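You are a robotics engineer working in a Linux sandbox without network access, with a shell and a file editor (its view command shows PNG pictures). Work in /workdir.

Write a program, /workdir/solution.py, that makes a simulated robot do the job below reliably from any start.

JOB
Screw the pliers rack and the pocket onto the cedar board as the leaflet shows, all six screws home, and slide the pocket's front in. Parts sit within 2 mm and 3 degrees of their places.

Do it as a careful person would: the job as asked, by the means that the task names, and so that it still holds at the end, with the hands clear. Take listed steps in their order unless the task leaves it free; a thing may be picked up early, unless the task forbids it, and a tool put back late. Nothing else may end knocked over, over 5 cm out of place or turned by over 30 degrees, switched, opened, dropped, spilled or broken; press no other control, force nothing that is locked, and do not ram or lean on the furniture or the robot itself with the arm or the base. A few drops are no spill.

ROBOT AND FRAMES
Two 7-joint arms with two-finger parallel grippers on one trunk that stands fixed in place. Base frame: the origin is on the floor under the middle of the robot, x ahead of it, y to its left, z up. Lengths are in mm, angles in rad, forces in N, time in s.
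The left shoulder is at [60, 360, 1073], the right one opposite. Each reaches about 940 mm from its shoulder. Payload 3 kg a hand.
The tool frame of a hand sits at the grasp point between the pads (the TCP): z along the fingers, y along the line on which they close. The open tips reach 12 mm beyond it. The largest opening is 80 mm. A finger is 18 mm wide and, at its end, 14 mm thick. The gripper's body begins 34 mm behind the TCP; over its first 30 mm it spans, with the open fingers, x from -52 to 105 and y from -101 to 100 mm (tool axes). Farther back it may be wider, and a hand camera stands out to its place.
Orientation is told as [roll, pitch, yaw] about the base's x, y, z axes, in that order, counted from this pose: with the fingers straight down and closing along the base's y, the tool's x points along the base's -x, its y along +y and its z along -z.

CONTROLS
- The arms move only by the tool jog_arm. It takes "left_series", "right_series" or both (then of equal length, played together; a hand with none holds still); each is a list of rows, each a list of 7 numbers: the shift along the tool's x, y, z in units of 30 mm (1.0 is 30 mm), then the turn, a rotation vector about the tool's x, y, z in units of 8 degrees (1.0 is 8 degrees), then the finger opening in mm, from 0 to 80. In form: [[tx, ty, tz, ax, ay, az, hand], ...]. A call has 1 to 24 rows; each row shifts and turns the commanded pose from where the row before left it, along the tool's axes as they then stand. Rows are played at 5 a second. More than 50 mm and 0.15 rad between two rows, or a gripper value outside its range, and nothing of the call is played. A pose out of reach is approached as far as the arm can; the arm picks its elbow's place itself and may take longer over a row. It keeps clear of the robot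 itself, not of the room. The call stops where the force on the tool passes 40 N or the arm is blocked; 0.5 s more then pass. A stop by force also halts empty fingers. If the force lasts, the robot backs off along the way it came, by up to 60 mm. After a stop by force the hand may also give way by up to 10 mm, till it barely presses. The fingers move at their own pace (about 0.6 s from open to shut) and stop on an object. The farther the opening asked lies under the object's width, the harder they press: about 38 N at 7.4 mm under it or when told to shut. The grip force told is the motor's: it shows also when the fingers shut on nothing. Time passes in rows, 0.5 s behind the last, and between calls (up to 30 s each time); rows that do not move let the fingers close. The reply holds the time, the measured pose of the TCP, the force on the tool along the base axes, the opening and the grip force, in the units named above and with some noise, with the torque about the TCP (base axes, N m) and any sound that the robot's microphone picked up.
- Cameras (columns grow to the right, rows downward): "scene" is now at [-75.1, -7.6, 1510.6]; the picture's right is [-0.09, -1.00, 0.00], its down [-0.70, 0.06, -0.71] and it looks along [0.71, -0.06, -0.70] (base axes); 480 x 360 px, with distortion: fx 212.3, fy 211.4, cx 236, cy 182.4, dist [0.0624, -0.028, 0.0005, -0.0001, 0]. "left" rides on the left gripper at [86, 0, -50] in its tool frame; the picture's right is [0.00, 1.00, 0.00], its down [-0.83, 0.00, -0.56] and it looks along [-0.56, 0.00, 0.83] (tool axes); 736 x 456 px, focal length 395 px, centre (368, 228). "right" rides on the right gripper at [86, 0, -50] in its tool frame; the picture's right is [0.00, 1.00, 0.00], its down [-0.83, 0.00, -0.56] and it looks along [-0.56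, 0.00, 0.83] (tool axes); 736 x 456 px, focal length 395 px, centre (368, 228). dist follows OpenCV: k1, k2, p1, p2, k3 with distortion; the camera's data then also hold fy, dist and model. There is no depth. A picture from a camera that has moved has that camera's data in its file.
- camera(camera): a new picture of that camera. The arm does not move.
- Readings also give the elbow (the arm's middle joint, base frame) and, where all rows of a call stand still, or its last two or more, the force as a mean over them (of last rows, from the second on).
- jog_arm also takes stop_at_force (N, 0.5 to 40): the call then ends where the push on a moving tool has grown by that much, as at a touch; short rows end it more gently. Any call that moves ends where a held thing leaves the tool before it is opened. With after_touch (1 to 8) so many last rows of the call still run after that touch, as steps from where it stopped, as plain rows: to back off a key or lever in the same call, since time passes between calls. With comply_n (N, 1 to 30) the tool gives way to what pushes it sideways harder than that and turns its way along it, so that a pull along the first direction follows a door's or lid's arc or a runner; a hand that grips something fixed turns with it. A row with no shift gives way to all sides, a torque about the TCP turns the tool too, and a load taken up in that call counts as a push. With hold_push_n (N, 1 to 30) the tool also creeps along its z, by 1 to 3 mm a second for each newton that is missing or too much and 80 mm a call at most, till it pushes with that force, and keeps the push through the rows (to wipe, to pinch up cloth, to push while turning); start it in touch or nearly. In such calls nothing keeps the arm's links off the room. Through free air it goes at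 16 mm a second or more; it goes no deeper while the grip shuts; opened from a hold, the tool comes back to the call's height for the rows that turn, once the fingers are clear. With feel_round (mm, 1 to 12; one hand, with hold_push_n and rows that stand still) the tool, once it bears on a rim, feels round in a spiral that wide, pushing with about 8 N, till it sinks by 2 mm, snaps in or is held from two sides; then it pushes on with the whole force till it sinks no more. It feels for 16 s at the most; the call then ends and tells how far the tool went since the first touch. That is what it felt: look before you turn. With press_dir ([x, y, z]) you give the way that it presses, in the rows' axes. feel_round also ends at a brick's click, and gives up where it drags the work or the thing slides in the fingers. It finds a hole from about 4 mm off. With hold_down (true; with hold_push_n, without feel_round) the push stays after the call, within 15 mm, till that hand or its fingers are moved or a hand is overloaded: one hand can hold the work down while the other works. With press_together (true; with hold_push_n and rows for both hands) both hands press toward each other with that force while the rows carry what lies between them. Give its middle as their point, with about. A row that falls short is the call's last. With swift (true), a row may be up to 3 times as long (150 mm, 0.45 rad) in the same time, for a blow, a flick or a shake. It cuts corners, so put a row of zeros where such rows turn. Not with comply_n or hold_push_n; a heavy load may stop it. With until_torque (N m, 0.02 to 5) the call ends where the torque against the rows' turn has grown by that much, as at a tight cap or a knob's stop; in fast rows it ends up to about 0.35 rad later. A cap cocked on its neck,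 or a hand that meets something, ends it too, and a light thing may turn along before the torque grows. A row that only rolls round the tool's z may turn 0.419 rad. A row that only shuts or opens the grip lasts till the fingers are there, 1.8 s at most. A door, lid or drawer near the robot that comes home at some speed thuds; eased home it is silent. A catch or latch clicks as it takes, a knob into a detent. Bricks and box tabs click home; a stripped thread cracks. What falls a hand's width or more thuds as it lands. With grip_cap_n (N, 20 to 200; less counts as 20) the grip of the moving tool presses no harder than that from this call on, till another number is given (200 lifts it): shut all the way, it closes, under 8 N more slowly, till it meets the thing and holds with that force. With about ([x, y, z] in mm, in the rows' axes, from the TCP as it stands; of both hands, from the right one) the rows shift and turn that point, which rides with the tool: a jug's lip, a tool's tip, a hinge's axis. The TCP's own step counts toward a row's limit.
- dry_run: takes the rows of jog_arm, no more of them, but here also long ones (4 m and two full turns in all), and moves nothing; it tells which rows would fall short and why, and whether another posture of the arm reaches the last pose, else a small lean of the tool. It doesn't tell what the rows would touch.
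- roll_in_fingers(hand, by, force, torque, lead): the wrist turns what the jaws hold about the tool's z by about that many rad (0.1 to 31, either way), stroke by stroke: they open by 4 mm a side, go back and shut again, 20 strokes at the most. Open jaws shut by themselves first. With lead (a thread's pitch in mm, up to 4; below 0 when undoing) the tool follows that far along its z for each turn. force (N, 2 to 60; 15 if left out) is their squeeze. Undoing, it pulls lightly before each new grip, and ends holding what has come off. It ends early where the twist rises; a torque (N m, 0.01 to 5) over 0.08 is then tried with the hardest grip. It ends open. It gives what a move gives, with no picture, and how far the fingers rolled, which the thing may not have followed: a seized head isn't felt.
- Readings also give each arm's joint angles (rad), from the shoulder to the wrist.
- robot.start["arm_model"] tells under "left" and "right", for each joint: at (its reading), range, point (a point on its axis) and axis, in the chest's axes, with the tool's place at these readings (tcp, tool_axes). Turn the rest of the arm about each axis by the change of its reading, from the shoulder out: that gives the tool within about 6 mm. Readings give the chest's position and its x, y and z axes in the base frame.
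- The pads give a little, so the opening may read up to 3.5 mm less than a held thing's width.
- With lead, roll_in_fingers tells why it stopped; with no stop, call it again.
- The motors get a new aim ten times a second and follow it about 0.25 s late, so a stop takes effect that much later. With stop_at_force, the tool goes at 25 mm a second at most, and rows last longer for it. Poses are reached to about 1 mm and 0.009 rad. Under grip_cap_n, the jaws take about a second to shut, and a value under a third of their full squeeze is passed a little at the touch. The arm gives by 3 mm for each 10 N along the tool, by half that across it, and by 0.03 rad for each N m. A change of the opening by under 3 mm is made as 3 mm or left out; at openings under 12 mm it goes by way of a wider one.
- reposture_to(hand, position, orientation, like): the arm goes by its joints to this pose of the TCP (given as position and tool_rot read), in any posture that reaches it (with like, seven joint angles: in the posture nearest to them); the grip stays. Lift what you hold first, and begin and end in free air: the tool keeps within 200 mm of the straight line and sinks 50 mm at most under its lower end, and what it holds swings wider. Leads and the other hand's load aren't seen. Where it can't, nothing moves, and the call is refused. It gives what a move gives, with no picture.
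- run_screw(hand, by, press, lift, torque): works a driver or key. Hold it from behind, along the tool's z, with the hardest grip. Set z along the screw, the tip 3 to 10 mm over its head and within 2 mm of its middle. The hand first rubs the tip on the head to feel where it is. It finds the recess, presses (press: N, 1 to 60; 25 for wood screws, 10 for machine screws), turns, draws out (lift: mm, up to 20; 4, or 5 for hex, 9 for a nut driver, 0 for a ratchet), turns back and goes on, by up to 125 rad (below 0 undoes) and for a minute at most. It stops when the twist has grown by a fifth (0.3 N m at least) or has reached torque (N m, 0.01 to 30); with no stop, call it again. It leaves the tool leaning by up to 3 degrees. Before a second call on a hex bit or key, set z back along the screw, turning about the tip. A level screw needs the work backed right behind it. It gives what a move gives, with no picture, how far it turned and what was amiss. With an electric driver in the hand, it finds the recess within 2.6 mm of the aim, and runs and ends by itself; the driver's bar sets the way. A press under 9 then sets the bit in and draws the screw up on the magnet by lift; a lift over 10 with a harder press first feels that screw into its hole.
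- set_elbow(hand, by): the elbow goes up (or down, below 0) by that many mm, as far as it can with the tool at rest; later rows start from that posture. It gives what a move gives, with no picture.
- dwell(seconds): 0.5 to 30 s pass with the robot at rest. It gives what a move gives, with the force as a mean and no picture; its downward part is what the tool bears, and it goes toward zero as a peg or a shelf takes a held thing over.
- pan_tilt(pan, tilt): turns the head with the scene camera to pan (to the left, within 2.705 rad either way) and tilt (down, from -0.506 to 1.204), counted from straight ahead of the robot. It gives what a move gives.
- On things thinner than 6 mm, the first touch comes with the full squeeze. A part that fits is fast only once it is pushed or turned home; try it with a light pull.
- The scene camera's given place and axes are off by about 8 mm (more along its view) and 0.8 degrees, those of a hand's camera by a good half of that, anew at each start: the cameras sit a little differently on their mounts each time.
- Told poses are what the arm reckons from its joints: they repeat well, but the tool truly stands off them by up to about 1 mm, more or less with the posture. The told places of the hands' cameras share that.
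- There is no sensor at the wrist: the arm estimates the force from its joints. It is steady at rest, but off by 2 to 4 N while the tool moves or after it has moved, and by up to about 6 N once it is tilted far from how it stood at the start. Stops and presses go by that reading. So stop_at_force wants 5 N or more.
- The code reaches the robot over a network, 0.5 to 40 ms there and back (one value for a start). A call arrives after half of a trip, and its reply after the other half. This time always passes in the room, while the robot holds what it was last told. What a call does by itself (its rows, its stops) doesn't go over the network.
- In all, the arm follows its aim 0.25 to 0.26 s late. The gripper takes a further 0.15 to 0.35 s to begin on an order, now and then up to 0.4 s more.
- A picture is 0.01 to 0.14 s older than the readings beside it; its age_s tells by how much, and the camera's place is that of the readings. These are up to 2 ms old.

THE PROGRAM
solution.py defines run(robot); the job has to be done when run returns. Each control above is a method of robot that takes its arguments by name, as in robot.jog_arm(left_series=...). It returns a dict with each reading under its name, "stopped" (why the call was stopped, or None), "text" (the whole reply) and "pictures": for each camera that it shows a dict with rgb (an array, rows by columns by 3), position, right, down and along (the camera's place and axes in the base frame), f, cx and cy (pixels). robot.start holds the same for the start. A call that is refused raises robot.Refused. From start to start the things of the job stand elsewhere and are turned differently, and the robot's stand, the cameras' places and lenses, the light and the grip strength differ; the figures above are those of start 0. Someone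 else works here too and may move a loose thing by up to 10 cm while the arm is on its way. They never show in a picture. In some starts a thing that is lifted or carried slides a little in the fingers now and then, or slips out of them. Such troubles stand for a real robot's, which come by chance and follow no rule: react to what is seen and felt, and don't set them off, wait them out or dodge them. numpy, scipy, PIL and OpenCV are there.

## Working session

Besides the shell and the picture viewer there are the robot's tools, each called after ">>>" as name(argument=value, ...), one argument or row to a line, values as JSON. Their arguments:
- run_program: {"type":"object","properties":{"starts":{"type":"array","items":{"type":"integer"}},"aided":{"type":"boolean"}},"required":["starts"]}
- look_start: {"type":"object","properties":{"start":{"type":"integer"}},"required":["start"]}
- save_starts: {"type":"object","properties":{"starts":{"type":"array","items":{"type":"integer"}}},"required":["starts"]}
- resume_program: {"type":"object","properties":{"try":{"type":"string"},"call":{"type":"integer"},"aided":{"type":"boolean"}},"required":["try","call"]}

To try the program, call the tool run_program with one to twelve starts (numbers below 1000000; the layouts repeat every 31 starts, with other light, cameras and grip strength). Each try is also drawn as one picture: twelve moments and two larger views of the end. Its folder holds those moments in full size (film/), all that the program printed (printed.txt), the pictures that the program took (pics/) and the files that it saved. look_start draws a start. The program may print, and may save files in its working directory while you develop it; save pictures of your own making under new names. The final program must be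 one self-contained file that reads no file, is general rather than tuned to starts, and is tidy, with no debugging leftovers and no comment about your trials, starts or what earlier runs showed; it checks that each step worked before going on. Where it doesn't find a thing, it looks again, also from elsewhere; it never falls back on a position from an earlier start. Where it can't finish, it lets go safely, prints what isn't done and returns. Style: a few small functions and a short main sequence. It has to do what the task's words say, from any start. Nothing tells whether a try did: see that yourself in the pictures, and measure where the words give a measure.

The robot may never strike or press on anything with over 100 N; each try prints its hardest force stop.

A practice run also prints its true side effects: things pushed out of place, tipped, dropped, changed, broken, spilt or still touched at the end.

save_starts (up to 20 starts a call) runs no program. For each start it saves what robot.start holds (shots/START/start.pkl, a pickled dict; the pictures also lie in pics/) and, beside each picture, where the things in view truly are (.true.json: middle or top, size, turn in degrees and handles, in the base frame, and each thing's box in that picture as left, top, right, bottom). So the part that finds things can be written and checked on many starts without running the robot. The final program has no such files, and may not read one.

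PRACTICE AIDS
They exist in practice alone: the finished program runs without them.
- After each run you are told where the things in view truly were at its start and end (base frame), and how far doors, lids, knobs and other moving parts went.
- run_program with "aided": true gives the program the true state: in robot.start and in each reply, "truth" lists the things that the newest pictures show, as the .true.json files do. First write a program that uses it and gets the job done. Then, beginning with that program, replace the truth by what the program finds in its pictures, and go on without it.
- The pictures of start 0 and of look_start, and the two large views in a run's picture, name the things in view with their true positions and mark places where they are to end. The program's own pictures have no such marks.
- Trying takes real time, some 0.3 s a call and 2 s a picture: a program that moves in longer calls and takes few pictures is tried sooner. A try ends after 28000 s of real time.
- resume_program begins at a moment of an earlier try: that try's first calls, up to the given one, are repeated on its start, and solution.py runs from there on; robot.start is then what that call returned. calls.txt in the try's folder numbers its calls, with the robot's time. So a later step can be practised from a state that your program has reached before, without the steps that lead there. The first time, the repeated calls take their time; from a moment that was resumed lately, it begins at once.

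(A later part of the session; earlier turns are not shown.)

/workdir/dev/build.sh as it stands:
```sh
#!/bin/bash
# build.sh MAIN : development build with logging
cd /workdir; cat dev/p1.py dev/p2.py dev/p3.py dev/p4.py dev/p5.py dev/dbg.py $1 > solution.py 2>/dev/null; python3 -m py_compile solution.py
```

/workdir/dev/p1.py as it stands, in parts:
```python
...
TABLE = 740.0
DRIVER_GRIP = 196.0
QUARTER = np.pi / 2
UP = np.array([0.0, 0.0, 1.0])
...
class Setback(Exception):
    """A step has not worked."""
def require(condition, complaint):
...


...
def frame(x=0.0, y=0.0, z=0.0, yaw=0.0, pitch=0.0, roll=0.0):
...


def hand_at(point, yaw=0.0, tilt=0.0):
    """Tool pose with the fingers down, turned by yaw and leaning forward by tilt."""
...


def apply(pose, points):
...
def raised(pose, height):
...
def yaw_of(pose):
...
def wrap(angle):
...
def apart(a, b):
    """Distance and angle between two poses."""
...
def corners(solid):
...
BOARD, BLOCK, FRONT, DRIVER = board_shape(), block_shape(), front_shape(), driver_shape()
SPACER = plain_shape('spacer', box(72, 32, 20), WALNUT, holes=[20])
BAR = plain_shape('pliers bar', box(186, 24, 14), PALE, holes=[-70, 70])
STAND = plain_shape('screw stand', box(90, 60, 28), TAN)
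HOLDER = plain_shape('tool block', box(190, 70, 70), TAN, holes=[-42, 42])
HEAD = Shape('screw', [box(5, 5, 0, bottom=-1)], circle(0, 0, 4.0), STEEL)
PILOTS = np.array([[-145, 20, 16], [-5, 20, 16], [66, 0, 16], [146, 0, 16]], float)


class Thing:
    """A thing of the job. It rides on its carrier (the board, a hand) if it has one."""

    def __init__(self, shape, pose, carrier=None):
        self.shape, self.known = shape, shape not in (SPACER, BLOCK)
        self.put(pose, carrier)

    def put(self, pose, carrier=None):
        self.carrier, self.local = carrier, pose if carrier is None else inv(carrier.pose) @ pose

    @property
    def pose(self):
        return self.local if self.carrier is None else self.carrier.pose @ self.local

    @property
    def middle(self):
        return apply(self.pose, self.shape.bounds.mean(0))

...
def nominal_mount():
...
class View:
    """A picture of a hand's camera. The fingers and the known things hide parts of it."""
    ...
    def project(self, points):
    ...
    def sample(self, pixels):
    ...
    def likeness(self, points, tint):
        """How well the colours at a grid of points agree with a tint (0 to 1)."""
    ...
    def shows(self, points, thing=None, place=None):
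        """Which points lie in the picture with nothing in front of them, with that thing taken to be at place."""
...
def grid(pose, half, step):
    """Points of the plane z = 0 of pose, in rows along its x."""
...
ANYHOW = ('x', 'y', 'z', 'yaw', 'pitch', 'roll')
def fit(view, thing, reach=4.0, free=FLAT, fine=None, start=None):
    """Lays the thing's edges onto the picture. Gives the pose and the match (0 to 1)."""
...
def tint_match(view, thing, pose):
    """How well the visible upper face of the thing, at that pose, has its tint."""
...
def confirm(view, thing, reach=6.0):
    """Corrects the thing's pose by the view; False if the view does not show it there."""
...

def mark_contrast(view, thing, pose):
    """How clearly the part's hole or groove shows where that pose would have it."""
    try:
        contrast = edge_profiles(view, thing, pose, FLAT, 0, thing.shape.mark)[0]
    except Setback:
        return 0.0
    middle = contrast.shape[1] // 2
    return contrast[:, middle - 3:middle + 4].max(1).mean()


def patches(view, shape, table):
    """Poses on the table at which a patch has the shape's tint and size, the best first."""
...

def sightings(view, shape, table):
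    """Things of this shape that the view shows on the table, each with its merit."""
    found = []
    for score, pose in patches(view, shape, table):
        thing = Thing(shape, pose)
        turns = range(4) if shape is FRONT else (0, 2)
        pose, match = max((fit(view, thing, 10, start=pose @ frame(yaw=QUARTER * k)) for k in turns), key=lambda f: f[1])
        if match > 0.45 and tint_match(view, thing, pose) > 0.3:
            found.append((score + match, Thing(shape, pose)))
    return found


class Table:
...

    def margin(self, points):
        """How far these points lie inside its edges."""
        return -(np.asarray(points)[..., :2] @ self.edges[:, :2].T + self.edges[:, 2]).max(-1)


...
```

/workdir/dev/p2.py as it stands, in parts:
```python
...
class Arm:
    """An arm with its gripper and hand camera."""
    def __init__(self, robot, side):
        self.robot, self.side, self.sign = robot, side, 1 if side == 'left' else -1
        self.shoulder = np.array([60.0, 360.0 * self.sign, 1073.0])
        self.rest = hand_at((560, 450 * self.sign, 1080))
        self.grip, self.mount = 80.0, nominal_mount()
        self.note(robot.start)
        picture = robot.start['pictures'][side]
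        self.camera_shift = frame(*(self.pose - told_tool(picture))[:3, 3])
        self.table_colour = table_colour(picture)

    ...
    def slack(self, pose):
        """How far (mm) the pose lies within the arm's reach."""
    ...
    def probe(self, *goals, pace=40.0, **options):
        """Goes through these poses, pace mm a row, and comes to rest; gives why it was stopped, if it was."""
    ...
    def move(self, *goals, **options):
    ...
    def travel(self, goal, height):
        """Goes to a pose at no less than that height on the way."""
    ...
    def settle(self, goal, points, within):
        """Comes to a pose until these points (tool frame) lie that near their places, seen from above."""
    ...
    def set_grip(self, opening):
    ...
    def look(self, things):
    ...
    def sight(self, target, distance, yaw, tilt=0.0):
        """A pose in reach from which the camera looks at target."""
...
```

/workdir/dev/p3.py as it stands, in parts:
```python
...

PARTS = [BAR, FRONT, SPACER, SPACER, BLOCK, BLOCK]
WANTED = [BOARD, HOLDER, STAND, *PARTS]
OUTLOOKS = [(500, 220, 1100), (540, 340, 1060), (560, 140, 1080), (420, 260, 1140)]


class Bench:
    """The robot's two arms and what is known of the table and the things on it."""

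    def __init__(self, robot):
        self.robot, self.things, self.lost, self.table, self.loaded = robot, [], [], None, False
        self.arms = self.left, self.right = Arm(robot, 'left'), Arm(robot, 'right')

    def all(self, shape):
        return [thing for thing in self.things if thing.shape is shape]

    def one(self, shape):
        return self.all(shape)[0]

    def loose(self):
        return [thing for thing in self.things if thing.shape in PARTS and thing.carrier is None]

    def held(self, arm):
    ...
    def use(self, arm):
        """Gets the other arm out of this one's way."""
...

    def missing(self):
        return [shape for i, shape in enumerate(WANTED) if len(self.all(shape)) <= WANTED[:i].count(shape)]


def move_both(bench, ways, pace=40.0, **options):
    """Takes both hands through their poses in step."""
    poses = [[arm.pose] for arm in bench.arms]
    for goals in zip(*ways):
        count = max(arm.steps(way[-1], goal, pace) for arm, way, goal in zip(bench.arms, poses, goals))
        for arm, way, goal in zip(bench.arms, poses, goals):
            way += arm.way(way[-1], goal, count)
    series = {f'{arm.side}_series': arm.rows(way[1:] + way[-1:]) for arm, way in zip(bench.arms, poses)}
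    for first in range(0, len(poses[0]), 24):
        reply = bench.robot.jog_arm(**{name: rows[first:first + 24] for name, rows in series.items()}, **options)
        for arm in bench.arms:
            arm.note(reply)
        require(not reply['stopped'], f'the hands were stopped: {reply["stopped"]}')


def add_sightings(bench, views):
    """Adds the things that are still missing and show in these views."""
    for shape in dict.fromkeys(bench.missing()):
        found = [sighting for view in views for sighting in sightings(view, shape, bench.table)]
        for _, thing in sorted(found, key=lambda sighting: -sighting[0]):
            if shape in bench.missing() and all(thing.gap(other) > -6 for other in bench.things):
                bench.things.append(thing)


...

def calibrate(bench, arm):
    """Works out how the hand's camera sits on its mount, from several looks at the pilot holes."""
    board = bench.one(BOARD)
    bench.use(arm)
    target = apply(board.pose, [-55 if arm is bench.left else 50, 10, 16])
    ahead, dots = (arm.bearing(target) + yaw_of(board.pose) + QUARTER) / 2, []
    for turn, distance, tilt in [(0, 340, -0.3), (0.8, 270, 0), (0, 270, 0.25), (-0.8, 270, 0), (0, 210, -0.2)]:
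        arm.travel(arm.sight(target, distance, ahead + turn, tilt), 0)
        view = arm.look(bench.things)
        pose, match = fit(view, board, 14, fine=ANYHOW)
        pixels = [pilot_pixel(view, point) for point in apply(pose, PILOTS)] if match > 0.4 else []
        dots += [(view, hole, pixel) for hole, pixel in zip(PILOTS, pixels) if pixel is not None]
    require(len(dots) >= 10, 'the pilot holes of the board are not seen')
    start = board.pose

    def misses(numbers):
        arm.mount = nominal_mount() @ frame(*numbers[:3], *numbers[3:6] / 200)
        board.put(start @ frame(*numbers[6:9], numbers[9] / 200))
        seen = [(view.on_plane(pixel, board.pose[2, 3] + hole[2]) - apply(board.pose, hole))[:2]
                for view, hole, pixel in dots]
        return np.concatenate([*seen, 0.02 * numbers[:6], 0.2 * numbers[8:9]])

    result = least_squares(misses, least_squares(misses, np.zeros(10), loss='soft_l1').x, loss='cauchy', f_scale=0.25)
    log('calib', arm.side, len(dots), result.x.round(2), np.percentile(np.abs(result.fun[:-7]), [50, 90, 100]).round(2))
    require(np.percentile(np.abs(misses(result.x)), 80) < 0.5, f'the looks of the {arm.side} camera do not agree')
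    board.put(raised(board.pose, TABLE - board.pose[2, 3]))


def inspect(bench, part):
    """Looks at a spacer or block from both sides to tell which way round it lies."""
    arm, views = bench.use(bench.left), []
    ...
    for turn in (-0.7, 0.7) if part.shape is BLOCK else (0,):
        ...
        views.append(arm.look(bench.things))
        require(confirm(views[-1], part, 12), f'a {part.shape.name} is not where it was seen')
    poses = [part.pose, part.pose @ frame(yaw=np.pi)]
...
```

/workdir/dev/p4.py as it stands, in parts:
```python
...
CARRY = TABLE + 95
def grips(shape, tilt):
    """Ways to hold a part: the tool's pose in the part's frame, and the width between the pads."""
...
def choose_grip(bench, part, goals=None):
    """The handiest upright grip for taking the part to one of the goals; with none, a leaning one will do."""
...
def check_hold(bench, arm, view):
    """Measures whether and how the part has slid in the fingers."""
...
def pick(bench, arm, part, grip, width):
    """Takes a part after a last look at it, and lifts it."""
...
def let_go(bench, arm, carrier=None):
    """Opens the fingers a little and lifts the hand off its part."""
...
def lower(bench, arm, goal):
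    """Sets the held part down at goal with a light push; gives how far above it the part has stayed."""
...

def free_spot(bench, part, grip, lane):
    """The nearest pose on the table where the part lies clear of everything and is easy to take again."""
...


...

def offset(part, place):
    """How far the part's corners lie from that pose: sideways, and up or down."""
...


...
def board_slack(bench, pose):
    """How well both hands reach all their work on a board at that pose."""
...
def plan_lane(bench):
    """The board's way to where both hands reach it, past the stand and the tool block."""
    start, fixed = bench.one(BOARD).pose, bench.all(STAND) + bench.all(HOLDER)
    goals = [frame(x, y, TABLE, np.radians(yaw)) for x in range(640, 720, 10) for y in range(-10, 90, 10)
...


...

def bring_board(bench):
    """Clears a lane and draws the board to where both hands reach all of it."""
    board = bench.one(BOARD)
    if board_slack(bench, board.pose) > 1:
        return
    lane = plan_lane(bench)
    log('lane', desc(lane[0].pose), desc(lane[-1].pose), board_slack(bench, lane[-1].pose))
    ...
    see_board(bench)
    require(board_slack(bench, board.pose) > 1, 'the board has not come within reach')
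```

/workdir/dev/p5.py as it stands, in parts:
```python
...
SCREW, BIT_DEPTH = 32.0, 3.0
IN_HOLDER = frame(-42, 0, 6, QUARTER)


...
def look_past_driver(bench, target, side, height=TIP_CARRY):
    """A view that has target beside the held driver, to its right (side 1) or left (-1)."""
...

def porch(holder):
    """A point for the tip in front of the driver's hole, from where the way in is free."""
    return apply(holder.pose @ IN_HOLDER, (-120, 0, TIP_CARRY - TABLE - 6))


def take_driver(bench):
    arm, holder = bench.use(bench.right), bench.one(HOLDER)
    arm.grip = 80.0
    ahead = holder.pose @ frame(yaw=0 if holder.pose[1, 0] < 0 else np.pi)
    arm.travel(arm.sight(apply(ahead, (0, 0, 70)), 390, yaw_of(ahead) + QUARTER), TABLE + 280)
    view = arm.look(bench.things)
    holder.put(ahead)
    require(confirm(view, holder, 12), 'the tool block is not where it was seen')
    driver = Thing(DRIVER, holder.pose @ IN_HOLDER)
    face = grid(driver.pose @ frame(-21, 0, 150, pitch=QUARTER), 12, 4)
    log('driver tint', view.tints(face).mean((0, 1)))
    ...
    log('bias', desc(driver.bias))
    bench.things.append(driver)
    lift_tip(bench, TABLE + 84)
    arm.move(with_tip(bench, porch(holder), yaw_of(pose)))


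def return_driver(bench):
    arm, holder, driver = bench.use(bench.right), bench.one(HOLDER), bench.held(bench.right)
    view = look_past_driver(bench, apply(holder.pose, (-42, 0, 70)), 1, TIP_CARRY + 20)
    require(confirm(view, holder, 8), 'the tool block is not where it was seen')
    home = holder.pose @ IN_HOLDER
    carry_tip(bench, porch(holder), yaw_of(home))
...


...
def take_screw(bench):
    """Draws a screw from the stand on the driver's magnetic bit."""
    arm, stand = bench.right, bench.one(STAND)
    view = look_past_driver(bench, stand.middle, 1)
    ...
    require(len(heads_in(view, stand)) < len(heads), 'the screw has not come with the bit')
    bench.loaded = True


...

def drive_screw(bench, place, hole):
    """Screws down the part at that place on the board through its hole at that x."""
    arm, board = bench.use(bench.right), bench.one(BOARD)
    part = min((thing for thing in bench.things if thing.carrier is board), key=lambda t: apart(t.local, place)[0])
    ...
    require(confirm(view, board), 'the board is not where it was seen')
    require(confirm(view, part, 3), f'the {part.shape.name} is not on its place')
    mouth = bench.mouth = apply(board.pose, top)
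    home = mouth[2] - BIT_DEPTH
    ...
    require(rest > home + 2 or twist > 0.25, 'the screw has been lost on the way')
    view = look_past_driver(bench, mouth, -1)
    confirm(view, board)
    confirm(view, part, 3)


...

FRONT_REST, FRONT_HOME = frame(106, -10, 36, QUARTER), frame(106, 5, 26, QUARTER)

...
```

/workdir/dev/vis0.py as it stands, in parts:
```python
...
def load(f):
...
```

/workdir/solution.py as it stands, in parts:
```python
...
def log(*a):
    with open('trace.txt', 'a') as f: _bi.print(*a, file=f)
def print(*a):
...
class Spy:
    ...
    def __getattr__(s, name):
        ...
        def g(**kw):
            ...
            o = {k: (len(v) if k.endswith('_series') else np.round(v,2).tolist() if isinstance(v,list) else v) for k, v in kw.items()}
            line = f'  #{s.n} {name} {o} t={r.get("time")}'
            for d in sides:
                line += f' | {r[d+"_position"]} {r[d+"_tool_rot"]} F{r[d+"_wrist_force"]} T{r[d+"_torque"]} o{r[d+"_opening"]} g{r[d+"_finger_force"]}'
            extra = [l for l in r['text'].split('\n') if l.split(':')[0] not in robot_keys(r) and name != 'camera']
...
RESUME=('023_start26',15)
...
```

View /workdir/pics/m.png

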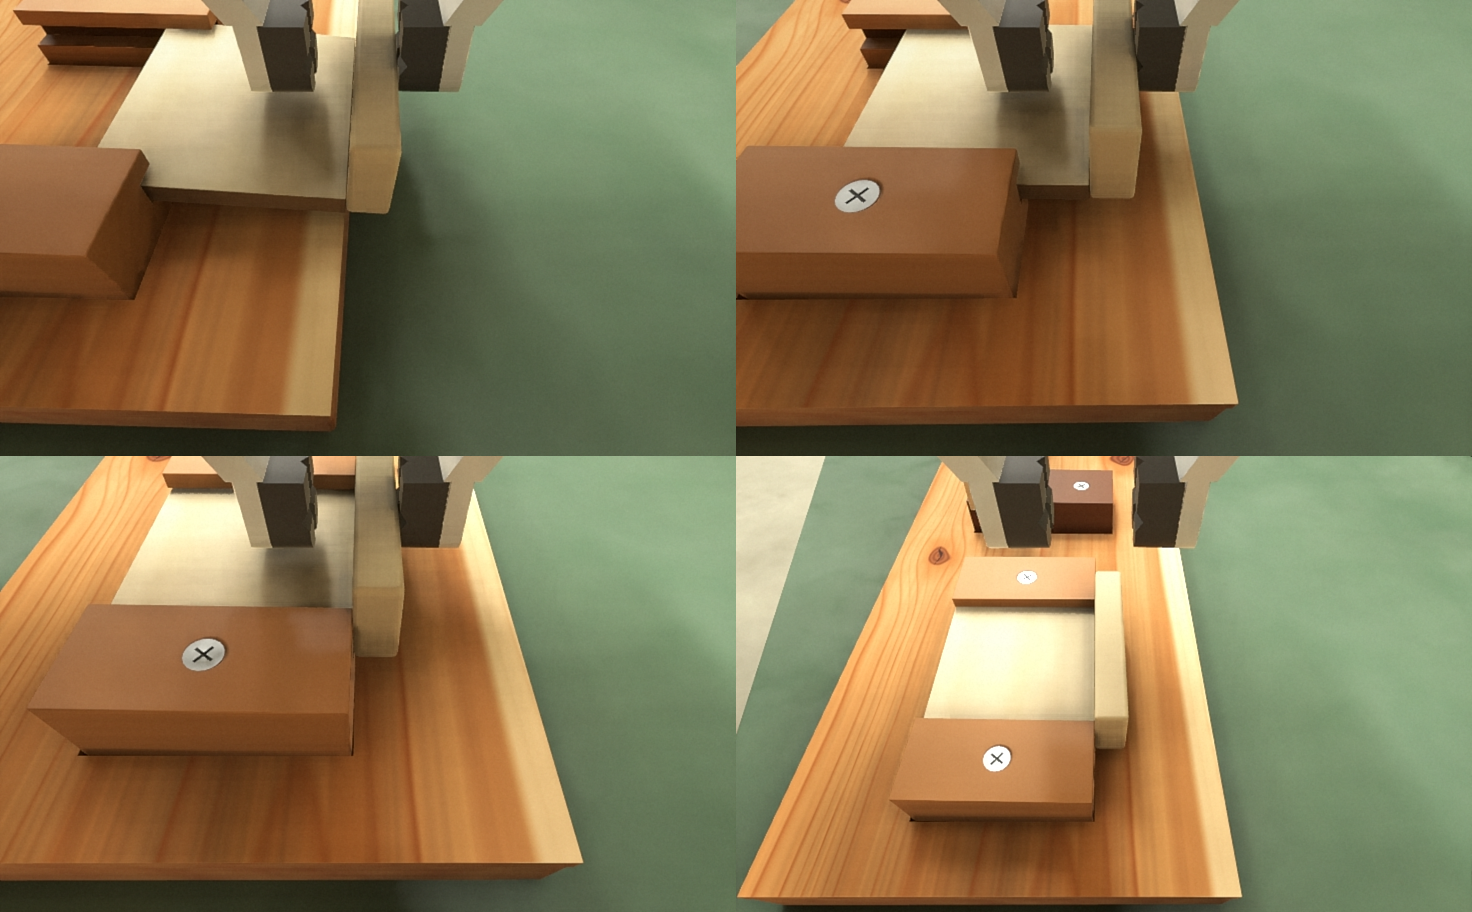

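```bash
cd /workdir
cp -r dev dev_bak1
python3 - <<'E'
p='dev/p1.py'; s=open(p).read()
s=s.replace('''class Thing:
    """A thing of the job. It rides on its carrier (the board, a hand) if it has one."""

    def __init__(self, shape, pose, carrier=None):
        self.shape, self.known = shape, shape not in (SPACER, BLOCK)
        self.put(pose, carrier)

    def put(self, pose, carrier=None):
        self.carrier, self.local = carrier, pose if carrier is None else inv(carrier.pose) @ pose
''','''NOWHERE = frame(-5000)


class Thing:
    """A thing of the job. It rides on its carrier (the board, a hand) if it has one."""

    def __init__(self, shape, pose=NOWHERE):
        self.shape, self.screwed = shape, []
        self.lose()
        self.put(pose)

    def put(self, pose, carrier=None):
        self.carrier, self.local = carrier, pose if carrier is None else inv(carrier.pose) @ pose

    def lose(self):
        """Forgets where it is and which way round it lies."""
        self.put(NOWHERE)
        self.known = self.shape not in (SPACER, BLOCK)
''')
s=s.replace("PILOTS = np.array([[-145, 20, 16], [-5, 20, 16], [66, 0, 16], [146, 0, 16]], float)\n\n\nNOWHERE","PILOTS = np.array([[-145, 20, 16], [-5, 20, 16], [66, 0, 16], [146, 0, 16]], float)\nNOWHERE")
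s=s.replace('''def mark_contrast''','''def expect(view, thing, reach=6.0):
    """As confirm, but a thing that is not there counts as lost."""
    if not confirm(view, thing, reach):
        thing.lose()
        raise Setback(f'the {thing.shape.name} is not where it was seen')


def mark_contrast''')
old=s[s.index("def sightings"):s.index("    def margin")]
new='''def sightings(view, thing, table):
    """Poses at which the view shows such a thing on the table, each with its merit."""
    found = []
    for score, pose in patches(view, thing.shape, table):
        turns = range(4) if thing.shape is FRONT else (0, 2)
        pose, match = max((fit(view, thing, 10, start=pose @ frame(yaw=QUARTER * k)) for k in turns), key=lambda f: f[1])
        if match > 0.45 and tint_match(view, thing, pose) > 0.3:
            found.append((score + match, pose))
    return found


class Table:
    """The part of the table top that has been seen."""

    def __init__(self):
        self.seen, self.edges = np.empty((0, 2)), None

    def extend(self, view):
        points = grid(frame(750, 0, TABLE), (350, 800), 8)
        green = (view.likeness(points, (0, 0, -0.1)) > 0.35) & view.shows(points)
        green = cv2.morphologyEx(green.astype(np.uint8), cv2.MORPH_OPEN, np.ones((4, 4)))
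        _, labels, stats, _ = cv2.connectedComponentsWithStats(green)
        require(len(stats) > 1, 'the table is not in view')
        hull = ConvexHull(np.vstack([self.seen, points[labels == 1 + stats[1:, cv2.CC_STAT_AREA].argmax(), :2]]))
        self.seen, self.edges = hull.points[hull.vertices], hull.equations

'''
s=s.replace(old,new)
open(p,'w').write(s)

p='dev/p2.py'; s=open(p).read()
s=s.replace("self.grip, self.mount = 80.0, nominal_mount()","self.grip, self.mount, self.calibrated = 80.0, nominal_mount(), False")
open(p,'w').write(s)

p='dev/p3.py'; s=open(p).read()
old=s[s.index("PARTS = ["):s.index("    def all(")]
new='''PARTS = [BAR, FRONT, SPACER, SPACER, BLOCK, BLOCK]
OUTLOOKS = [(500, 220, 1100), (540, 340, 1060), (560, 140, 1080), (420, 260, 1140)]


class Bench:
    """The robot's two arms and what is known of the table and the things on it."""

    def __init__(self, robot):
        self.robot, self.table, self.outlooks = robot, Table(), itertools.cycle(OUTLOOKS)
        self.arms = self.left, self.right = Arm(robot, 'left'), Arm(robot, 'right')
        self.things = [Thing(shape) for shape in (BOARD, HOLDER, STAND, *PARTS)]
        self.board, self.holder, self.stand = self.things[:3]
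        self.screw_on_bit = False

'''
s=s.replace(old,new)
old=s[s.index("    def one("):s.index("    def loose")]
s=s.replace(old,"")
old=s[s.index("    def missing"):s.index("def move_both")]
s=s.replace(old,'''    def lost(self):
        return [thing for thing in self.things if thing.local is NOWHERE]

    def part_at(self, *places):
        """The part that is mounted at one of these places of the board, if there is one."""
        return next((part for part in self.things for place in places
                     if part.carrier is self.board and apart(part.local, place)[0] < 5), None)


''')
old=s[s.index("def add_sightings"):s.index("def calibrate")]
new='''def find_lost(bench, views):
    """Gives the lost things the places where these views show them."""
    for shape in dict.fromkeys(thing.shape for thing in bench.lost()):
        lost = [thing for thing in bench.lost() if thing.shape is shape]
        found = [sighting for view in views for sighting in sightings(view, lost[0], bench.table)]
        for _, pose in sorted(found, key=lambda sighting: -sighting[0]):
            if lost and all(Thing(shape, pose).gap(other) > -6 for other in bench.things if other.carrier is None):
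                lost.pop().put(pose)
                log('found', shape.name, desc(pose)[:4], round(_, 2))


def survey(bench):
    """Checks the places of the known things and finds the others, from one outlook after another."""
    unchecked = [thing for thing in bench.things if thing.carrier is None and thing not in bench.lost()]
    for x, y, z in itertools.islice(bench.outlooks, len(OUTLOOKS)):
        move_both(bench, [[hand_at((x, y * arm.sign, z))] for arm in bench.arms])
        views = [arm.look(bench.things) for arm in bench.arms]
        for view in views:
            bench.table.extend(view)
        while unchecked:
            thing = unchecked.pop(0)
            if not any(confirm(view, thing) for view in sorted(views, key=lambda v: apart(v.tool, thing.pose))):
                thing.lose()
        find_lost(bench, views)
        if not bench.lost():
            return
    raise Setback('not found: ' + ', '.join(thing.shape.name for thing in bench.lost()))


'''
s=s.replace(old,new)
s=s.replace("""    board = bench.one(BOARD)
    bench.use(arm)
""","""    board, bench.use(arm).mount = bench.board, nominal_mount()
""").replace("    board, bench.use(arm).mount = bench.board, nominal_mount()\n","    board, arm.mount = bench.board, nominal_mount()\n    bench.use(arm)\n")
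s=s.replace("""    board.put(raised(board.pose, TABLE - board.pose[2, 3]))
""","""    board.put(raised(board.pose, TABLE - board.pose[2, 3]))
    arm.calibrated = True
""")
s=s.replace("require(confirm(views[-1], part, 12), f'a {part.shape.name} is not where it was seen')","expect(views[-1], part, 12)")
open(p,'w').write(s)

import re
for p in ['dev/p4.py','dev/p5.py']:
    s=open(p).read()
    s=re.sub(r"require\(confirm\((.*)\), f?'the .* is not where it was seen'\)",r"expect(\1)",s)
    s=s.replace("bench.one(BOARD)","bench.board").replace("bench.one(HOLDER)","bench.holder").replace("bench.one(STAND)","bench.stand").replace("bench.all(STAND) + bench.all(HOLDER)","[bench.stand, bench.holder]").replace("bench.loaded","bench.screw_on_bit")
    open(p,'w').write(s)

p='dev/p4.py'; s=open(p).read()
old=s[s.index("def free_spot"):s.index("def offset")]
new='''def free_spot(bench, arm, lane):
    """The nearest pose on the table where the held part lies clear of everything and is easy to take again."""
    part = bench.held(arm)
    others = [thing for thing in bench.things if thing.carrier is None] + list(lane)
    turns = (0, -0.8, -QUARTER) if part.shape is BAR else (0 if arm is bench.left else QUARTER,)
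    spots = [frame(x, y, TABLE, turn + yaw_of(part.pose) - yaw_of(arm.pose))
             for x in range(540, 860, 20) for y in range(-100, 700, 20) for turn in turns]
    for room in (36, 26, 20):
        for spot in sorted(spots, key=lambda spot: apart(spot, part.pose)[0]):
            parked = Thing(part.shape, spot)
            if (bench.left.slack(hand_at(parked.middle)) > 2 * room - 32 and arm.slack(spot @ inv(part.local)) > 8
                    and bench.table.margin(parked.points).min() > room - 12
                    and all(parked.gap(other) > room for other in others)):
                return spot
    raise Setback(f'there is no free spot for the {part.shape.name}')


def put_down(bench, arm, lane=()):
    """Lays the held part on a free spot that is well within reach and off the board's lane."""
    part, spot = bench.held(arm), free_spot(bench, bench.use(arm), lane)
    log('put down', part.shape.name, desc(spot))
    arm.travel(raised(spot @ inv(part.local), 40), CARRY)
    check_hold(bench, arm, arm.look(bench.things))
    arm.move(raised(spot @ inv(part.local), 6), pace=10)
    require(abs(lower(bench, arm, spot)) < 6, f'the {part.shape.name} has not come down on the table')
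    let_go(bench, arm)
    part.put(spot)


def park(bench, part, lane=()):
    choice = choose_grip(bench, part)
    require(choice, f'the {part.shape.name} cannot be reached')
    pick(bench, bench.use(bench.left), part, *choice[:2])
    put_down(bench, bench.left, lane)


'''
s=s.replace(old,new)
old=s[s.index("def bring_board"):s.index("    lane = plan_lane(bench)")]
s=s.replace(old,'''def bring_board(bench):
    """Clears a lane and draws the board to where both hands reach all of it."""
    board = bench.board
''')
s=s.replace("""    require(board_slack(bench, board.pose) > 1, 'the board has not come within reach')""","""    require(board_slack(bench, board.pose) > 0, 'the board has not come within reach')""")
open(p,'w').write(s)

p='dev/p5.py'; s=open(p).read()
s=s.replace("""    arm, board = bench.use(bench.right), bench.board
    part = min((thing for thing in bench.things if thing.carrier is board), key=lambda t: apart(t.local, place)[0])
""","""    arm, board, part = bench.use(bench.right), bench.board, bench.part_at(place)
""")
s=s.replace("""    require(confirm(view, part, 3), f'the {part.shape.name} is not on its place')
""","""    if not part.screwed:
        check_place(bench, view, part, place)
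""")
s=s.replace("""    view = look_past_driver(bench, mouth, -1)
    confirm(view, board)
    confirm(view, part, 3)
""","""    part.screwed.append(hole)
    view = look_past_driver(bench, mouth, -1)
    expect(view, board)
    confirm(view, part, 2)
    log('local', desc(part.local))
""")
s=s.replace('''def drive_screw(''','''def check_place(bench, view, part, place):
    """Makes sure that a part which has no screw yet still lies on its place."""
    part.put(part.pose)
    expect(view, part, 5)
    log('place', desc(inv(bench.board.pose @ place) @ part.pose))
    require(apart(part.pose, bench.board.pose @ place)[0] < 2.2, f'the {part.shape.name} has left its place')
    part.put(part.pose, bench.board)


def drive_screw(''')
s=s.replace('''    ahead = holder.pose @ frame(yaw=0 if holder.pose[1, 0] < 0 else np.pi)
    arm.travel(arm.sight(apply(ahead, (0, 0, 70)), 390, yaw_of(ahead) + QUARTER), TABLE + 280)
    view = arm.look(bench.things)
    holder.put(ahead)
    expect(view, holder, 12)
    driver = Thing(DRIVER, holder.pose @ IN_HOLDER)
''','''    arm.travel(arm.sight(holder.middle + 35 * UP, 390, yaw_of(driver_home(holder))), TABLE + 280)
    view = arm.look(bench.things)
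    expect(view, holder, 12)
    driver = Thing(DRIVER, driver_home(holder))
''')
s=s.replace('''def porch(holder):''','''def driver_home(holder):
    """The driver's pose in the left hole of the tool block."""
    return holder.pose @ frame(yaw=0 if holder.pose[1, 0] < 0 else np.pi) @ frame(-42, 0, 6, QUARTER)


def porch(holder):''').replace("apply(holder.pose @ IN_HOLDER, (-120","apply(driver_home(holder), (-120").replace("home = holder.pose @ IN_HOLDER","home = driver_home(holder)").replace("apply(holder.pose, (-42, 0, 70))","apply(driver_home(holder), (0, 0, 64))").replace("IN_HOLDER = frame(-42, 0, 6, QUARTER)\n","")
s=s[:s.index("FRONT_REST, FRONT_HOME")]+'''ON_BLOCKS, IN_GROOVES, HOME = frame(106, -10, 36, QUARTER), frame(106, 47, 26, QUARTER), frame(106, 5, 26, QUARTER)


def in_grooves(bench, gap=0.0):
    """The front's pose in line with the grooves, as the blocks have come to stand, that far from home."""
    turn = np.mean([wrap(2 * yaw_of(block.local) - np.pi) / 2 for block in bench.all(BLOCK)])
    return bench.board.pose @ frame(106, 0, 26, QUARTER + turn) @ frame(5 + gap)


def advance(bench, held_as, gap):
    """Moves the front on toward that gap. Gives the gap reached, since the board may have slid away instead."""
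    arm = bench.right
    arm.move(in_grooves(bench, gap) @ inv(held_as), pace=3, stop_at_force=12)
    expect(arm.look(bench.things), bench.board, 12)
    log('advance', gap, desc(inv(in_grooves(bench)) @ arm.pose @ held_as))
    return (inv(in_grooves(bench)) @ arm.pose @ held_as)[0, 3]


def enter_front(bench):
    """The right hand takes the front off the blocks and sets its edge into their grooves from behind."""
    arm, front = bench.use(bench.right), bench.part_at(ON_BLOCKS)
    pick(bench, arm, front, *grips(FRONT, 0)[0])
    arm.move(raised(in_grooves(bench, 64) @ inv(front.local), 25))
    for _ in range(6):
        view = arm.look(bench.things)
        check_hold(bench, arm, view)
        expect(view, bench.board)
        edge = apply(front.local, corners(FRONT.solids[0])[::2])
        arm.settle(in_grooves(bench, 60) @ inv(front.local), edge, 0.35)
        if advance(bench, front.local, 51) < 53.5 and advance(bench, front.local, 42) < 47:
            let_go(bench, arm)
            front.put(bench.board.pose @ IN_GROOVES, bench.board)
            return
        arm.move(in_grooves(bench, 64) @ inv(front.local), pace=4)
    raise Setback('the front does not go into the grooves')


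def push_front(bench):
    """Pushes the front home with one pad, which leaves it free to find its way in the grooves."""
    arm, front = bench.use(bench.right), bench.part_at(IN_GROOVES)
    front.put(front.pose)
    pushed_as, arm.grip = inv(frame(-35) @ grips(FRONT, 0)[0][0]), 80.0
    arm.travel(raised(in_grooves(bench, 54) @ inv(pushed_as), 30), CARRY)
    arm.move(in_grooves(bench, 54) @ inv(pushed_as), pace=5, stop_at_force=10)
    front.put(arm.pose @ pushed_as, arm)
    try:
        gap = 46
        for _ in range(7):
            goal = max(gap - 16, -2.5)
            gap = advance(bench, pushed_as, goal)
            if goal < -2 and gap < 1.5:
                break
        arm.move(in_grooves(bench, gap + 4) @ inv(pushed_as), pace=3)
        arm.move(raised(arm.pose, 50), pace=15)
        front.put(in_grooves(bench))
        view = arm.look(bench.things)
        expect(view, bench.board)
        pose, match = fit(view, front, 4, fine=ANYHOW, start=in_grooves(bench))
        log('front in', desc(inv(in_grooves(bench)) @ pose), match)
    finally:
        front.put(bench.board.pose @ IN_GROOVES, bench.board)
    require(match > 0.5 and apart(pose, in_grooves(bench))[0] < 1.8, 'the front is not home')
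    front.put(bench.board.pose @ HOME, bench.board)


# ---------------------------------------------------------------- the job

LEAFLET = [('left spacer', SPACER, frame(-145, 0, 16, QUARTER), [20]),
           ('right spacer', SPACER, frame(-5, 0, 16, QUARTER), [20]),
           ('bar', BAR, frame(-75, -20, 36), [-70, 70]),
           ('left block', BLOCK, frame(66, 0, 16, QUARTER), [0]),
           ('right block', BLOCK, frame(146, 0, 16, -QUARTER), [0])]


def open_steps(bench):
    """What is left of the leaflet, in its order: what is to be done, the function and its arguments."""
    steps = []
    for name, shape, place, holes in LEAFLET:
        part = bench.part_at(place)
        if not part:
            steps.append((f'place the {name}', mount, (shape, place)))
        steps += [(f'drive a screw of the {name}', drive_screw, (place, hole))
                  for hole in holes if not (part and hole in part.screwed)]
    if bench.all(DRIVER):
        steps.append(('put the driver back', return_driver, ()))
    for name, step, arguments, done_at in [('fetch the front', mount, (FRONT, ON_BLOCKS), (ON_BLOCKS, IN_GROOVES, HOME)),
                                           ('set the front into the grooves', enter_front, (), (IN_GROOVES, HOME)),
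                                           ('push the front home', push_front, (), (HOME,))]:
        if not bench.part_at(*done_at):
            steps.append((name, step, arguments))
    return steps


def lift_hands(bench):
    """Brings both hands up off the work, and notes what has slipped out of them."""
    for arm in bench.arms:
        thing = bench.held(arm)
        if thing and arm.opening < thing.width - 4:
            thing.lose()
        if thing is None and arm.grip < 80:
            arm.set_grip(min(80.0, arm.opening + 10))
        low = TABLE + 84 + DRIVER_GRIP if thing and thing.shape is DRIVER else TABLE + 130
        arm.probe(raised(arm.pose, max(0 if thing else 50, low - arm.height)), pace=15)


def get_ready(bench):
    """Takes stock of the table, lays down any held part and brings the board within reach."""
    lift_hands(bench)
    survey(bench)
    for arm in bench.arms[::-1]:
        if not arm.calibrated:
            calibrate(bench, arm)
        if bench.held(arm) and bench.held(arm).shape is not DRIVER:
            put_down(bench, arm)
    if board_slack(bench, bench.board.pose) < (-5 if bench.part_at(LEAFLET[0][2]) else 3):
        if bench.all(DRIVER):
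            return_driver(bench)
        bring_board(bench)


def clear_hands(bench):
    """Lets go of what is still held, and takes both hands away."""
    lift_hands(bench)
    for arm in bench.arms:
        if bench.held(arm):
            return_driver(bench) if bench.held(arm).shape is DRIVER else put_down(bench, arm)
    for arm in bench.arms:
        bench.use(arm)


def attempt(bench, name, step, arguments=()):
    log('=== STEP', name)
    try:
        step(bench, *arguments)
    except (Setback, bench.robot.Refused) as setback:
        print(f'Trying to {name}: {setback}.')
        return False
    return True
'''
s=s.replace("    bench.things.append(driver)\n","    driver.width = 42\n    bench.things.append(driver)\n")
open(p,'w').write(s)
E
cat > dev/dbg.py <<'E'


import pickle as _pickle, time as _time, builtins as _bi
def log(*a):
    with open('trace.txt', 'a') as f: _bi.print(*a, file=f)
def print(*a):
    log('PRINT', *a); _bi.print(*a, flush=True)
def desc(T):
    return np.round(T[:3,3],1).tolist()+np.degrees(Rotation.from_matrix(T[:3,:3]).as_euler('xyz'))[::-1].round(2).tolist()
def robot_keys(r): return [k for k in r if k.startswith(('left_','right_','chest','head','time'))]
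class Spy:
    def __init__(s, robot, n=0):
        s._r, s.n, s.start, s.Refused = robot, n, robot.start, robot.Refused
    def __getattr__(s, name):
        f = getattr(s._r, name)
        def g(**kw):
            r = f(**kw); s.n += 1
            sides = [k[:-7] for k in kw if k.endswith('_series')] or [kw[k] for k in ('hand',) if k in kw]
            o = {k: (len(v) if k.endswith('_series') else np.round(v,2).tolist() if isinstance(v,list) else v) for k, v in kw.items()}
            line = f'  #{s.n} {name} {o} t={r.get("time")}'
            for d in sides:
                line += f' | {r[d+"_position"]} {r[d+"_tool_rot"]} F{r[d+"_wrist_force"]} T{r[d+"_torque"]} o{r[d+"_opening"]} g{r[d+"_finger_force"]}'
            extra = [l for l in r['text'].split('\n') if l.split(':')[0] not in robot_keys(r) and name != 'camera']
            log(line.replace('_series',''), *extra)
            return r
        return g
def save_state(bench):
    robot = bench.robot; n = robot.n
    def th(t): return (t.shape.name, None if t.local is NOWHERE else t.local, None if t.carrier is None else (t.carrier.side if isinstance(t.carrier, Arm) else bench.things.index(t.carrier)), {k:v for k,v in vars(t).items() if k not in ('shape','local','carrier')})
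    _pickle.dump(dict(n=n, things=[th(t) for t in bench.things], table=vars(bench.table), arms=[{k: v for k, v in vars(a).items() if k != 'robot'} for a in bench.arms],
        extra={k:v for k,v in vars(bench).items() if k not in ('robot','things','table','arms','left','right','board','holder','stand','outlooks')}), open(f'state_{n}.pkl', 'wb'))
    log(f'STATE {n}')
def load_state(robot, path):
    d = _pickle.load(open(path, 'rb')); bench = Bench.__new__(Bench)
    bench.robot = Spy(robot, d['n']) if robot else None; bench.arms = []
    for a in d['arms']:
        arm = Arm.__new__(Arm); vars(arm).update(a); arm.robot = bench.robot; bench.arms.append(arm)
    bench.left, bench.right = bench.arms; bench.outlooks = itertools.cycle(OUTLOOKS)
    bench.table = Table(); vars(bench.table).update(d['table']); vars(bench).update(d['extra'])
    shapes = {s.name: s for s in globals().values() if isinstance(s, Shape)}
    bench.things = [Thing(shapes[n], NOWHERE if l is None else l) for n, l, c, e in d['things']]
    bench.board, bench.holder, bench.stand = bench.things[:3]
    for t, (n, l, c, e) in zip(bench.things, d['things']):
        t.carrier = None if c is None else getattr(bench, c) if isinstance(c, str) else bench.things[c]; vars(t).update(e)
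    return bench
def _tints(self, points):
    logs = np.log((self.sample(self.project(points)) + 6) / self.arm.table_colour)
    return np.dstack([-np.diff(logs), logs[..., 0]])
View.tints = _tints
E
cat > dev/m2.py <<'E'


def run(robot):
    import traceback
    bench = load_state(robot, f'/workdir/runs/{RESUME[0]}/state_{RESUME[1]}.pkl') if RESUME else Bench(Spy(robot))
    ready, setbacks = bool(RESUME) and bench.ready, 0
    try:
        while setbacks < BUDGET and open_steps(bench):
            bench.ready = ready; save_state(bench)
            ready = attempt(bench, *open_steps(bench)[0]) if ready else attempt(bench, 'get ready', get_ready)
            setbacks += not ready
        attempt(bench, 'clear the hands', clear_hands)
        for name, _, _ in open_steps(bench)[:1]:
            print('Not done:', name)
    except Exception as e:
        print('CRASH', traceback.format_exc()[-600:])
E
cat > dev/go.sh <<'E'
#!/bin/bash
# go.sh BUDGET [RUN CALL]
cd /workdir; dev/build.sh dev/m2.py
if [ -n "$2" ]; then R=$(basename runs/$2_*); echo "RESUME=('$R',$3)" >> solution.py; ls runs/$R/state_$3.pkl; else echo "RESUME=None" >> solution.py; fi
echo "BUDGET=$1" >> solution.py
python3 -m pyflakes solution.py 2>/dev/null
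E
dev/go.sh 4; grep -n "bench.one\|IN_HOLDER\|not where" solution.py; python3 -c "
import runpy; d=runpy.run_path('/workdir/solution.py'); print('ok')"
```

```text
377:        raise Setback(f'the {thing.shape.name} is not where it was seen')
ok
```

>>> run_program(
  starts=[0,5,13,22],
)

```text
start 0: the program ran to its end; ended at 572 s after 406 calls; force stops 0; side effects: none; picture: runs/025_start0/film.png
truly, at the start (base frame, mm): cedar board middle [776.0, -88.0, 749.0], turned -78.0 degrees; walnut spacer middle [646.0, 144.0, 750.0], turned -168.0 degrees; walnut spacer middle [652.0, 246.0, 750.0], turned -154.0 degrees; pliers bar middle [597.0, -123.0, 747.0], turned -110.0 degrees; grooved cherry block middle [914.0, 144.0, 750.0], turned 165.0 degrees; grooved cherry block middle [764.0, 198.0, 750.0], turned 14.0 degrees; pocket front middle [833.0, 323.0, 750.0], turned -112.0 degrees; wood screw middle [745.0, -325.0, 761.0], turned -78.0 degrees; wood screw middle [751.0, -355.0, 761.0], turned -78.0 degrees; wood screw middle [757.0, -384.0, 761.0], turned -78.0 degrees; wood screw middle [774.0, -319.0, 761.0], turned -78.0 degrees; wood screw middle [780.0, -348.0, 761.0], turned -78.0 degrees; wood screw middle [786.0, -378.0, 761.0], turned -78.0 degrees; screw stand middle [765.0, -352.0, 754.0], turned -78.0 degrees; electric cross screwdriver middle [900.0, -391.0, 899.0], turned -95.0 degrees
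truly, at the end (base frame, mm): cedar board middle [651.0, 11.0, 749.0], turned -78.0 degrees; walnut spacer middle [650.0, 16.0, 766.0], turned -168.0 degrees; walnut spacer middle [621.0, 153.0, 766.0], turned -169.0 degrees; pliers bar middle [616.0, 80.0, 783.0], turned -78.0 degrees; grooved cherry block middle [914.0, 144.0, 750.0], turned 165.0 degrees; grooved cherry block middle [764.0, 198.0, 750.0], turned 14.0 degrees; pocket front middle [833.0, 323.0, 750.0], turned -112.0 degrees; wood screw middle [640.0, 157.0, 760.0], turned -143.0 degrees; wood screw middle [601.0, 149.0, 774.0], turned -109.0 degrees; wood screw middle [743.0, -375.0, 761.0], turned -72.0 degrees; wood screw middle [670.0, 20.0, 760.0], turned 63.0 degrees; wood screw middle [761.0, -337.0, 761.0], turned -95.0 degrees; wood screw middle [772.0, -365.0, 761.0], turned -73.0 degrees; electric cross screwdriver middle [900.0, -392.0, 899.0], turned -95.0 degrees; screw stand middle [747.0, -342.0, 754.0], turned -71.0 degrees; cross screwdriver middle [894.0, -474.0, 841.0], turned -95.0 degrees
truly, parts that move: way bar (green end pushed in: it drives in; red: o slides from -5 (shut) to 5 (open) mm: 5 at the start, 5 to 5 on the way, 5 at the end; electric cross screwdriver shaft turns from 0 (shut) to 360 (open) degrees: 0 at the start, -13407 to 0 on the way, -13407 at the end
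Trying to drive a screw of the bar: the screw has not come with the bit.
Trying to drive a screw of the bar: the screw has not come with the bit.
Trying to drive a screw of the bar: the screw has not come with the bit.
Trying to drive a screw of the bar: the screw has not come with the bit.
Not done: drive a screw of the bar

start 5: the program ran to its end; ended at 806 s after 528 calls; force stops 0; side effects: none; picture: runs/025_start5/film.png
truly, at the start (base frame, mm): cedar board middle [765.0, -72.0, 749.0], turned -92.0 degrees; walnut spacer middle [611.0, 148.0, 750.0], turned 164.0 degrees; walnut spacer middle [685.0, 261.0, 750.0], turned 166.0 degrees; pliers bar middle [641.0, -93.0, 747.0], turned -83.0 degrees; grooved cherry block middle [888.0, 138.0, 750.0], turned 160.0 degrees; grooved cherry block middle [736.0, 188.0, 750.0], turned 39.0 degrees; pocket front middle [791.0, 333.0, 750.0], turned -45.0 degrees; wood screw middle [588.0, -250.0, 761.0], turned -84.0 degrees; wood screw middle [591.0, -280.0, 761.0], turned -84.0 degrees; wood screw middle [594.0, -310.0, 761.0], turned -84.0 degrees; wood screw middle [618.0, -247.0, 761.0], turned -84.0 degrees; wood screw middle [621.0, -277.0, 761.0], turned -84.0 degrees; wood screw middle [624.0, -307.0, 761.0], turned -84.0 degrees; electric cross screwdriver middle [752.0, -381.0, 899.0], turned -72.0 degrees; screw stand middle [606.0, -279.0, 754.0], turned -84.0 degrees; way bar (green end pushed in: it drives in; red: o middle [747.0, -383.0, 848.0], slid to 5.0 (shut -5.0, open 5.0)
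truly, at the end (base frame, mm): cedar board middle [678.0, -2.0, 749.0], turned -93.0 degrees; walnut spacer middle [679.0, 3.0, 766.0], turned 176.0 degrees; walnut spacer middle [687.0, 143.0, 766.0], turned 176.0 degrees; pliers bar middle [663.0, 74.0, 783.0], turned -93.0 degrees; grooved cherry block middle [674.0, -68.0, 766.0], turned 176.0 degrees; grooved cherry block middle [670.0, -149.0, 766.0], turned -3.0 degrees; pocket front middle [791.0, 333.0, 750.0], turned -45.0 degrees; wood screw middle [707.0, 141.0, 760.0], turned 43.0 degrees; wood screw middle [667.0, 144.0, 774.0], turned -65.0 degrees; wood screw middle [698.0, 1.0, 760.0], turned 67.0 degrees; wood screw middle [659.0, 4.0, 774.0], turned 39.0 degrees; wood screw middle [606.0, -309.0, 761.0], turned -94.0 degrees; electric cross screwdriver middle [750.0, -380.0, 899.0], turned -72.0 degrees; way bar (green end pushed in: it drives in; red: o middle [746.0, -382.0, 848.0], slid to 5.0 (shut -5.0, open 5.0); cross screwdriver middle [778.0, -461.0, 841.0], turned -72.0 degrees; tool block middle [766.0, -421.0, 775.0], turned -72.0 degrees
truly, parts that move: way bar (green end pushed in: it drives in; red: o slides from -5 (shut) to 5 (open) mm: 5 at the start, 5 to 5 on the way, 5 at the end; electric cross screwdriver shaft turns from 0 (shut) to 360 (open) degrees: 0 at the start, -17172.6 to 0 on the way, -17172.6 at the end
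Trying to get ready: the spacer is not where it was seen.
Trying to drive a screw of the right block: the screw has not come with the bit.
Trying to drive a screw of the right block: the screw has not come with the bit.
Trying to drive a screw of the right block: the right hand does not get to its place.
Not done: drive a screw of the right block

start 13: the program ran to its end; ended at 710 s after 485 calls; force stops 1, the hardest at 40 N; side effects: none; picture: runs/025_start13/film.png
truly, at the start (base frame, mm): cedar board middle [822.0, -126.0, 749.0], turned -89.0 degrees; walnut spacer middle [651.0, 109.0, 750.0], turned 164.0 degrees; walnut spacer middle [703.0, 217.0, 750.0], turned 162.0 degrees; pliers bar middle [622.0, -44.0, 747.0], turned -118.0 degrees; grooved cherry block middle [870.0, 91.0, 750.0], turned 168.0 degrees; grooved cherry block middle [746.0, 112.0, 750.0], turned -23.0 degrees; pocket front middle [847.0, 261.0, 750.0], turned -121.0 degrees; wood screw middle [555.0, -335.0, 761.0], turned -72.0 degrees; wood screw middle [564.0, -364.0, 761.0], turned -73.0 degrees; wood screw middle [573.0, -392.0, 761.0], turned -73.0 degrees; wood screw middle [584.0, -326.0, 761.0], turned -72.0 degrees; wood screw middle [593.0, -355.0, 761.0], turned -72.0 degrees; wood screw middle [602.0, -383.0, 761.0], turned -72.0 degrees; screw stand middle [578.0, -359.0, 754.0], turned -72.0 degrees
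truly, at the end (base frame, mm): cedar board middle [661.0, 4.0, 749.0], turned -89.0 degrees; walnut spacer middle [660.0, 149.0, 766.0], turned -180.0 degrees; walnut spacer middle [661.0, 9.0, 766.0], turned 180.0 degrees; pliers bar middle [641.0, 79.0, 783.0], turned -89.0 degrees; grooved cherry block middle [660.0, -53.0, 769.0], turned -179.0 degrees; grooved cherry block middle [760.0, 439.0, 750.0], turned 0.0 degrees; pocket front middle [847.0, 261.0, 750.0], turned -121.0 degrees; wood screw middle [679.0, 149.0, 760.0], turned -46.0 degrees; wood screw middle [640.0, 149.0, 776.0], turned -31.0 degrees; wood screw middle [572.0, -392.0, 761.0], turned -73.0 degrees; wood screw middle [681.0, 9.0, 760.0], turned -174.0 degrees; wood screw middle [641.0, 9.0, 775.0], turned 100.0 degrees; wood screw middle [600.0, -384.0, 761.0], turned -73.0 degrees; screw stand middle [577.0, -359.0, 754.0], turned -73.0 degrees; electric cross screwdriver middle [906.0, -417.0, 899.0], turned -95.0 degrees; cross screwdriver middle [900.0, -503.0, 841.0], turned -95.0 degrees
truly, parts that move: way bar (green end pushed in: it drives in; red: o slides from -5 (shut) to 5 (open) mm: 5 at the start, 5 to 5 on the way, 5 at the end; electric cross screwdriver shaft turns from 0 (shut) to 360 (open) degrees: 0 at the start, -10829 to 0 on the way, -10829 at the end
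Trying to get ready: the grooved block is not where it was seen.
Trying to place the left block: the left hand has met something.
Trying to get ready: the grooved block has slipped out of the fingers.
Trying to get ready: not found: grooved block.
Not done: place the left block

start 22: the program ran to its end; ended at 284 s after 193 calls; force stops 0; side effects: none; picture: runs/025_start22/film.png
truly, at the start (base frame, mm): cedar board middle [785.0, -61.0, 749.0], turned -89.0 degrees; walnut spacer middle [707.0, 200.0, 750.0], turned -170.0 degrees; walnut spacer middle [596.0, 257.0, 750.0], turned -154.0 degrees; pliers bar middle [626.0, 57.0, 747.0], turned -56.0 degrees; grooved cherry block middle [871.0, 212.0, 750.0], turned 174.0 degrees; grooved cherry block middle [729.0, 265.0, 750.0], turned -22.0 degrees; pocket front middle [854.0, 396.0, 750.0], turned 114.0 degrees; wood screw middle [681.0, -366.0, 761.0], turned -55.0 degrees; wood screw middle [698.0, -391.0, 761.0], turned -55.0 degrees; wood screw middle [715.0, -415.0, 761.0], turned -55.0 degrees; wood screw middle [705.0, -349.0, 761.0], turned -55.0 degrees; wood screw middle [722.0, -374.0, 761.0], turned -55.0 degrees; wood screw middle [739.0, -398.0, 761.0], turned -55.0 degrees; screw stand middle [710.0, -382.0, 754.0], turned -55.0 degrees; cross screwdriver middle [931.0, -292.0, 841.0], turned -102.0 degrees; electric cross screwdriver middle [947.0, -210.0, 899.0], turned -102.0 degrees
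truly, at the end (base frame, mm): cedar board middle [662.0, 7.0, 749.0], turned -90.0 degrees; walnut spacer middle [701.0, 418.0, 750.0], turned -180.0 degrees; walnut spacer middle [663.0, 153.0, 766.0], turned 180.0 degrees; pliers bar middle [660.0, 338.0, 747.0], turned 0.0 degrees; grooved cherry block middle [871.0, 212.0, 750.0], turned 174.0 degrees; grooved cherry block middle [729.0, 265.0, 750.0], turned -22.0 degrees; pocket front middle [854.0, 396.0, 750.0], turned 114.0 degrees; wood screw middle [678.0, -368.0, 761.0], turned -82.0 degrees; wood screw middle [695.0, -392.0, 761.0], turned -54.0 degrees; wood screw middle [712.0, -416.0, 761.0], turned -54.0 degrees; wood screw middle [701.0, -350.0, 761.0], turned -54.0 degrees; wood screw middle [719.0, -374.0, 761.0], turned -54.0 degrees; wood screw middle [737.0, -398.0, 761.0], turned -54.0 degrees; screw stand middle [707.0, -383.0, 754.0], turned -54.0 degrees
truly, parts that move: way bar (green end pushed in: it drives in; red: o slides from -5 (shut) to 5 (open) mm: 5 at the start, 5 to 5 on the way, 5 at the end; electric cross screwdriver shaft turns from 0 (shut) to 360 (open) degrees: 0 at the start, -1338.7 to 0 on the way, -1338.7 at the end
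Trying to drive a screw of the left spacer: the driver is not seen in the fingers.
Trying to drive a screw of the left spacer: the driver is not seen in the fingers.
Trying to drive a screw of the left spacer: the screw has not come with the bit.
Trying to drive a screw of the left spacer: the screw has not come with the bit.
Not done: drive a screw of the left spacer
```

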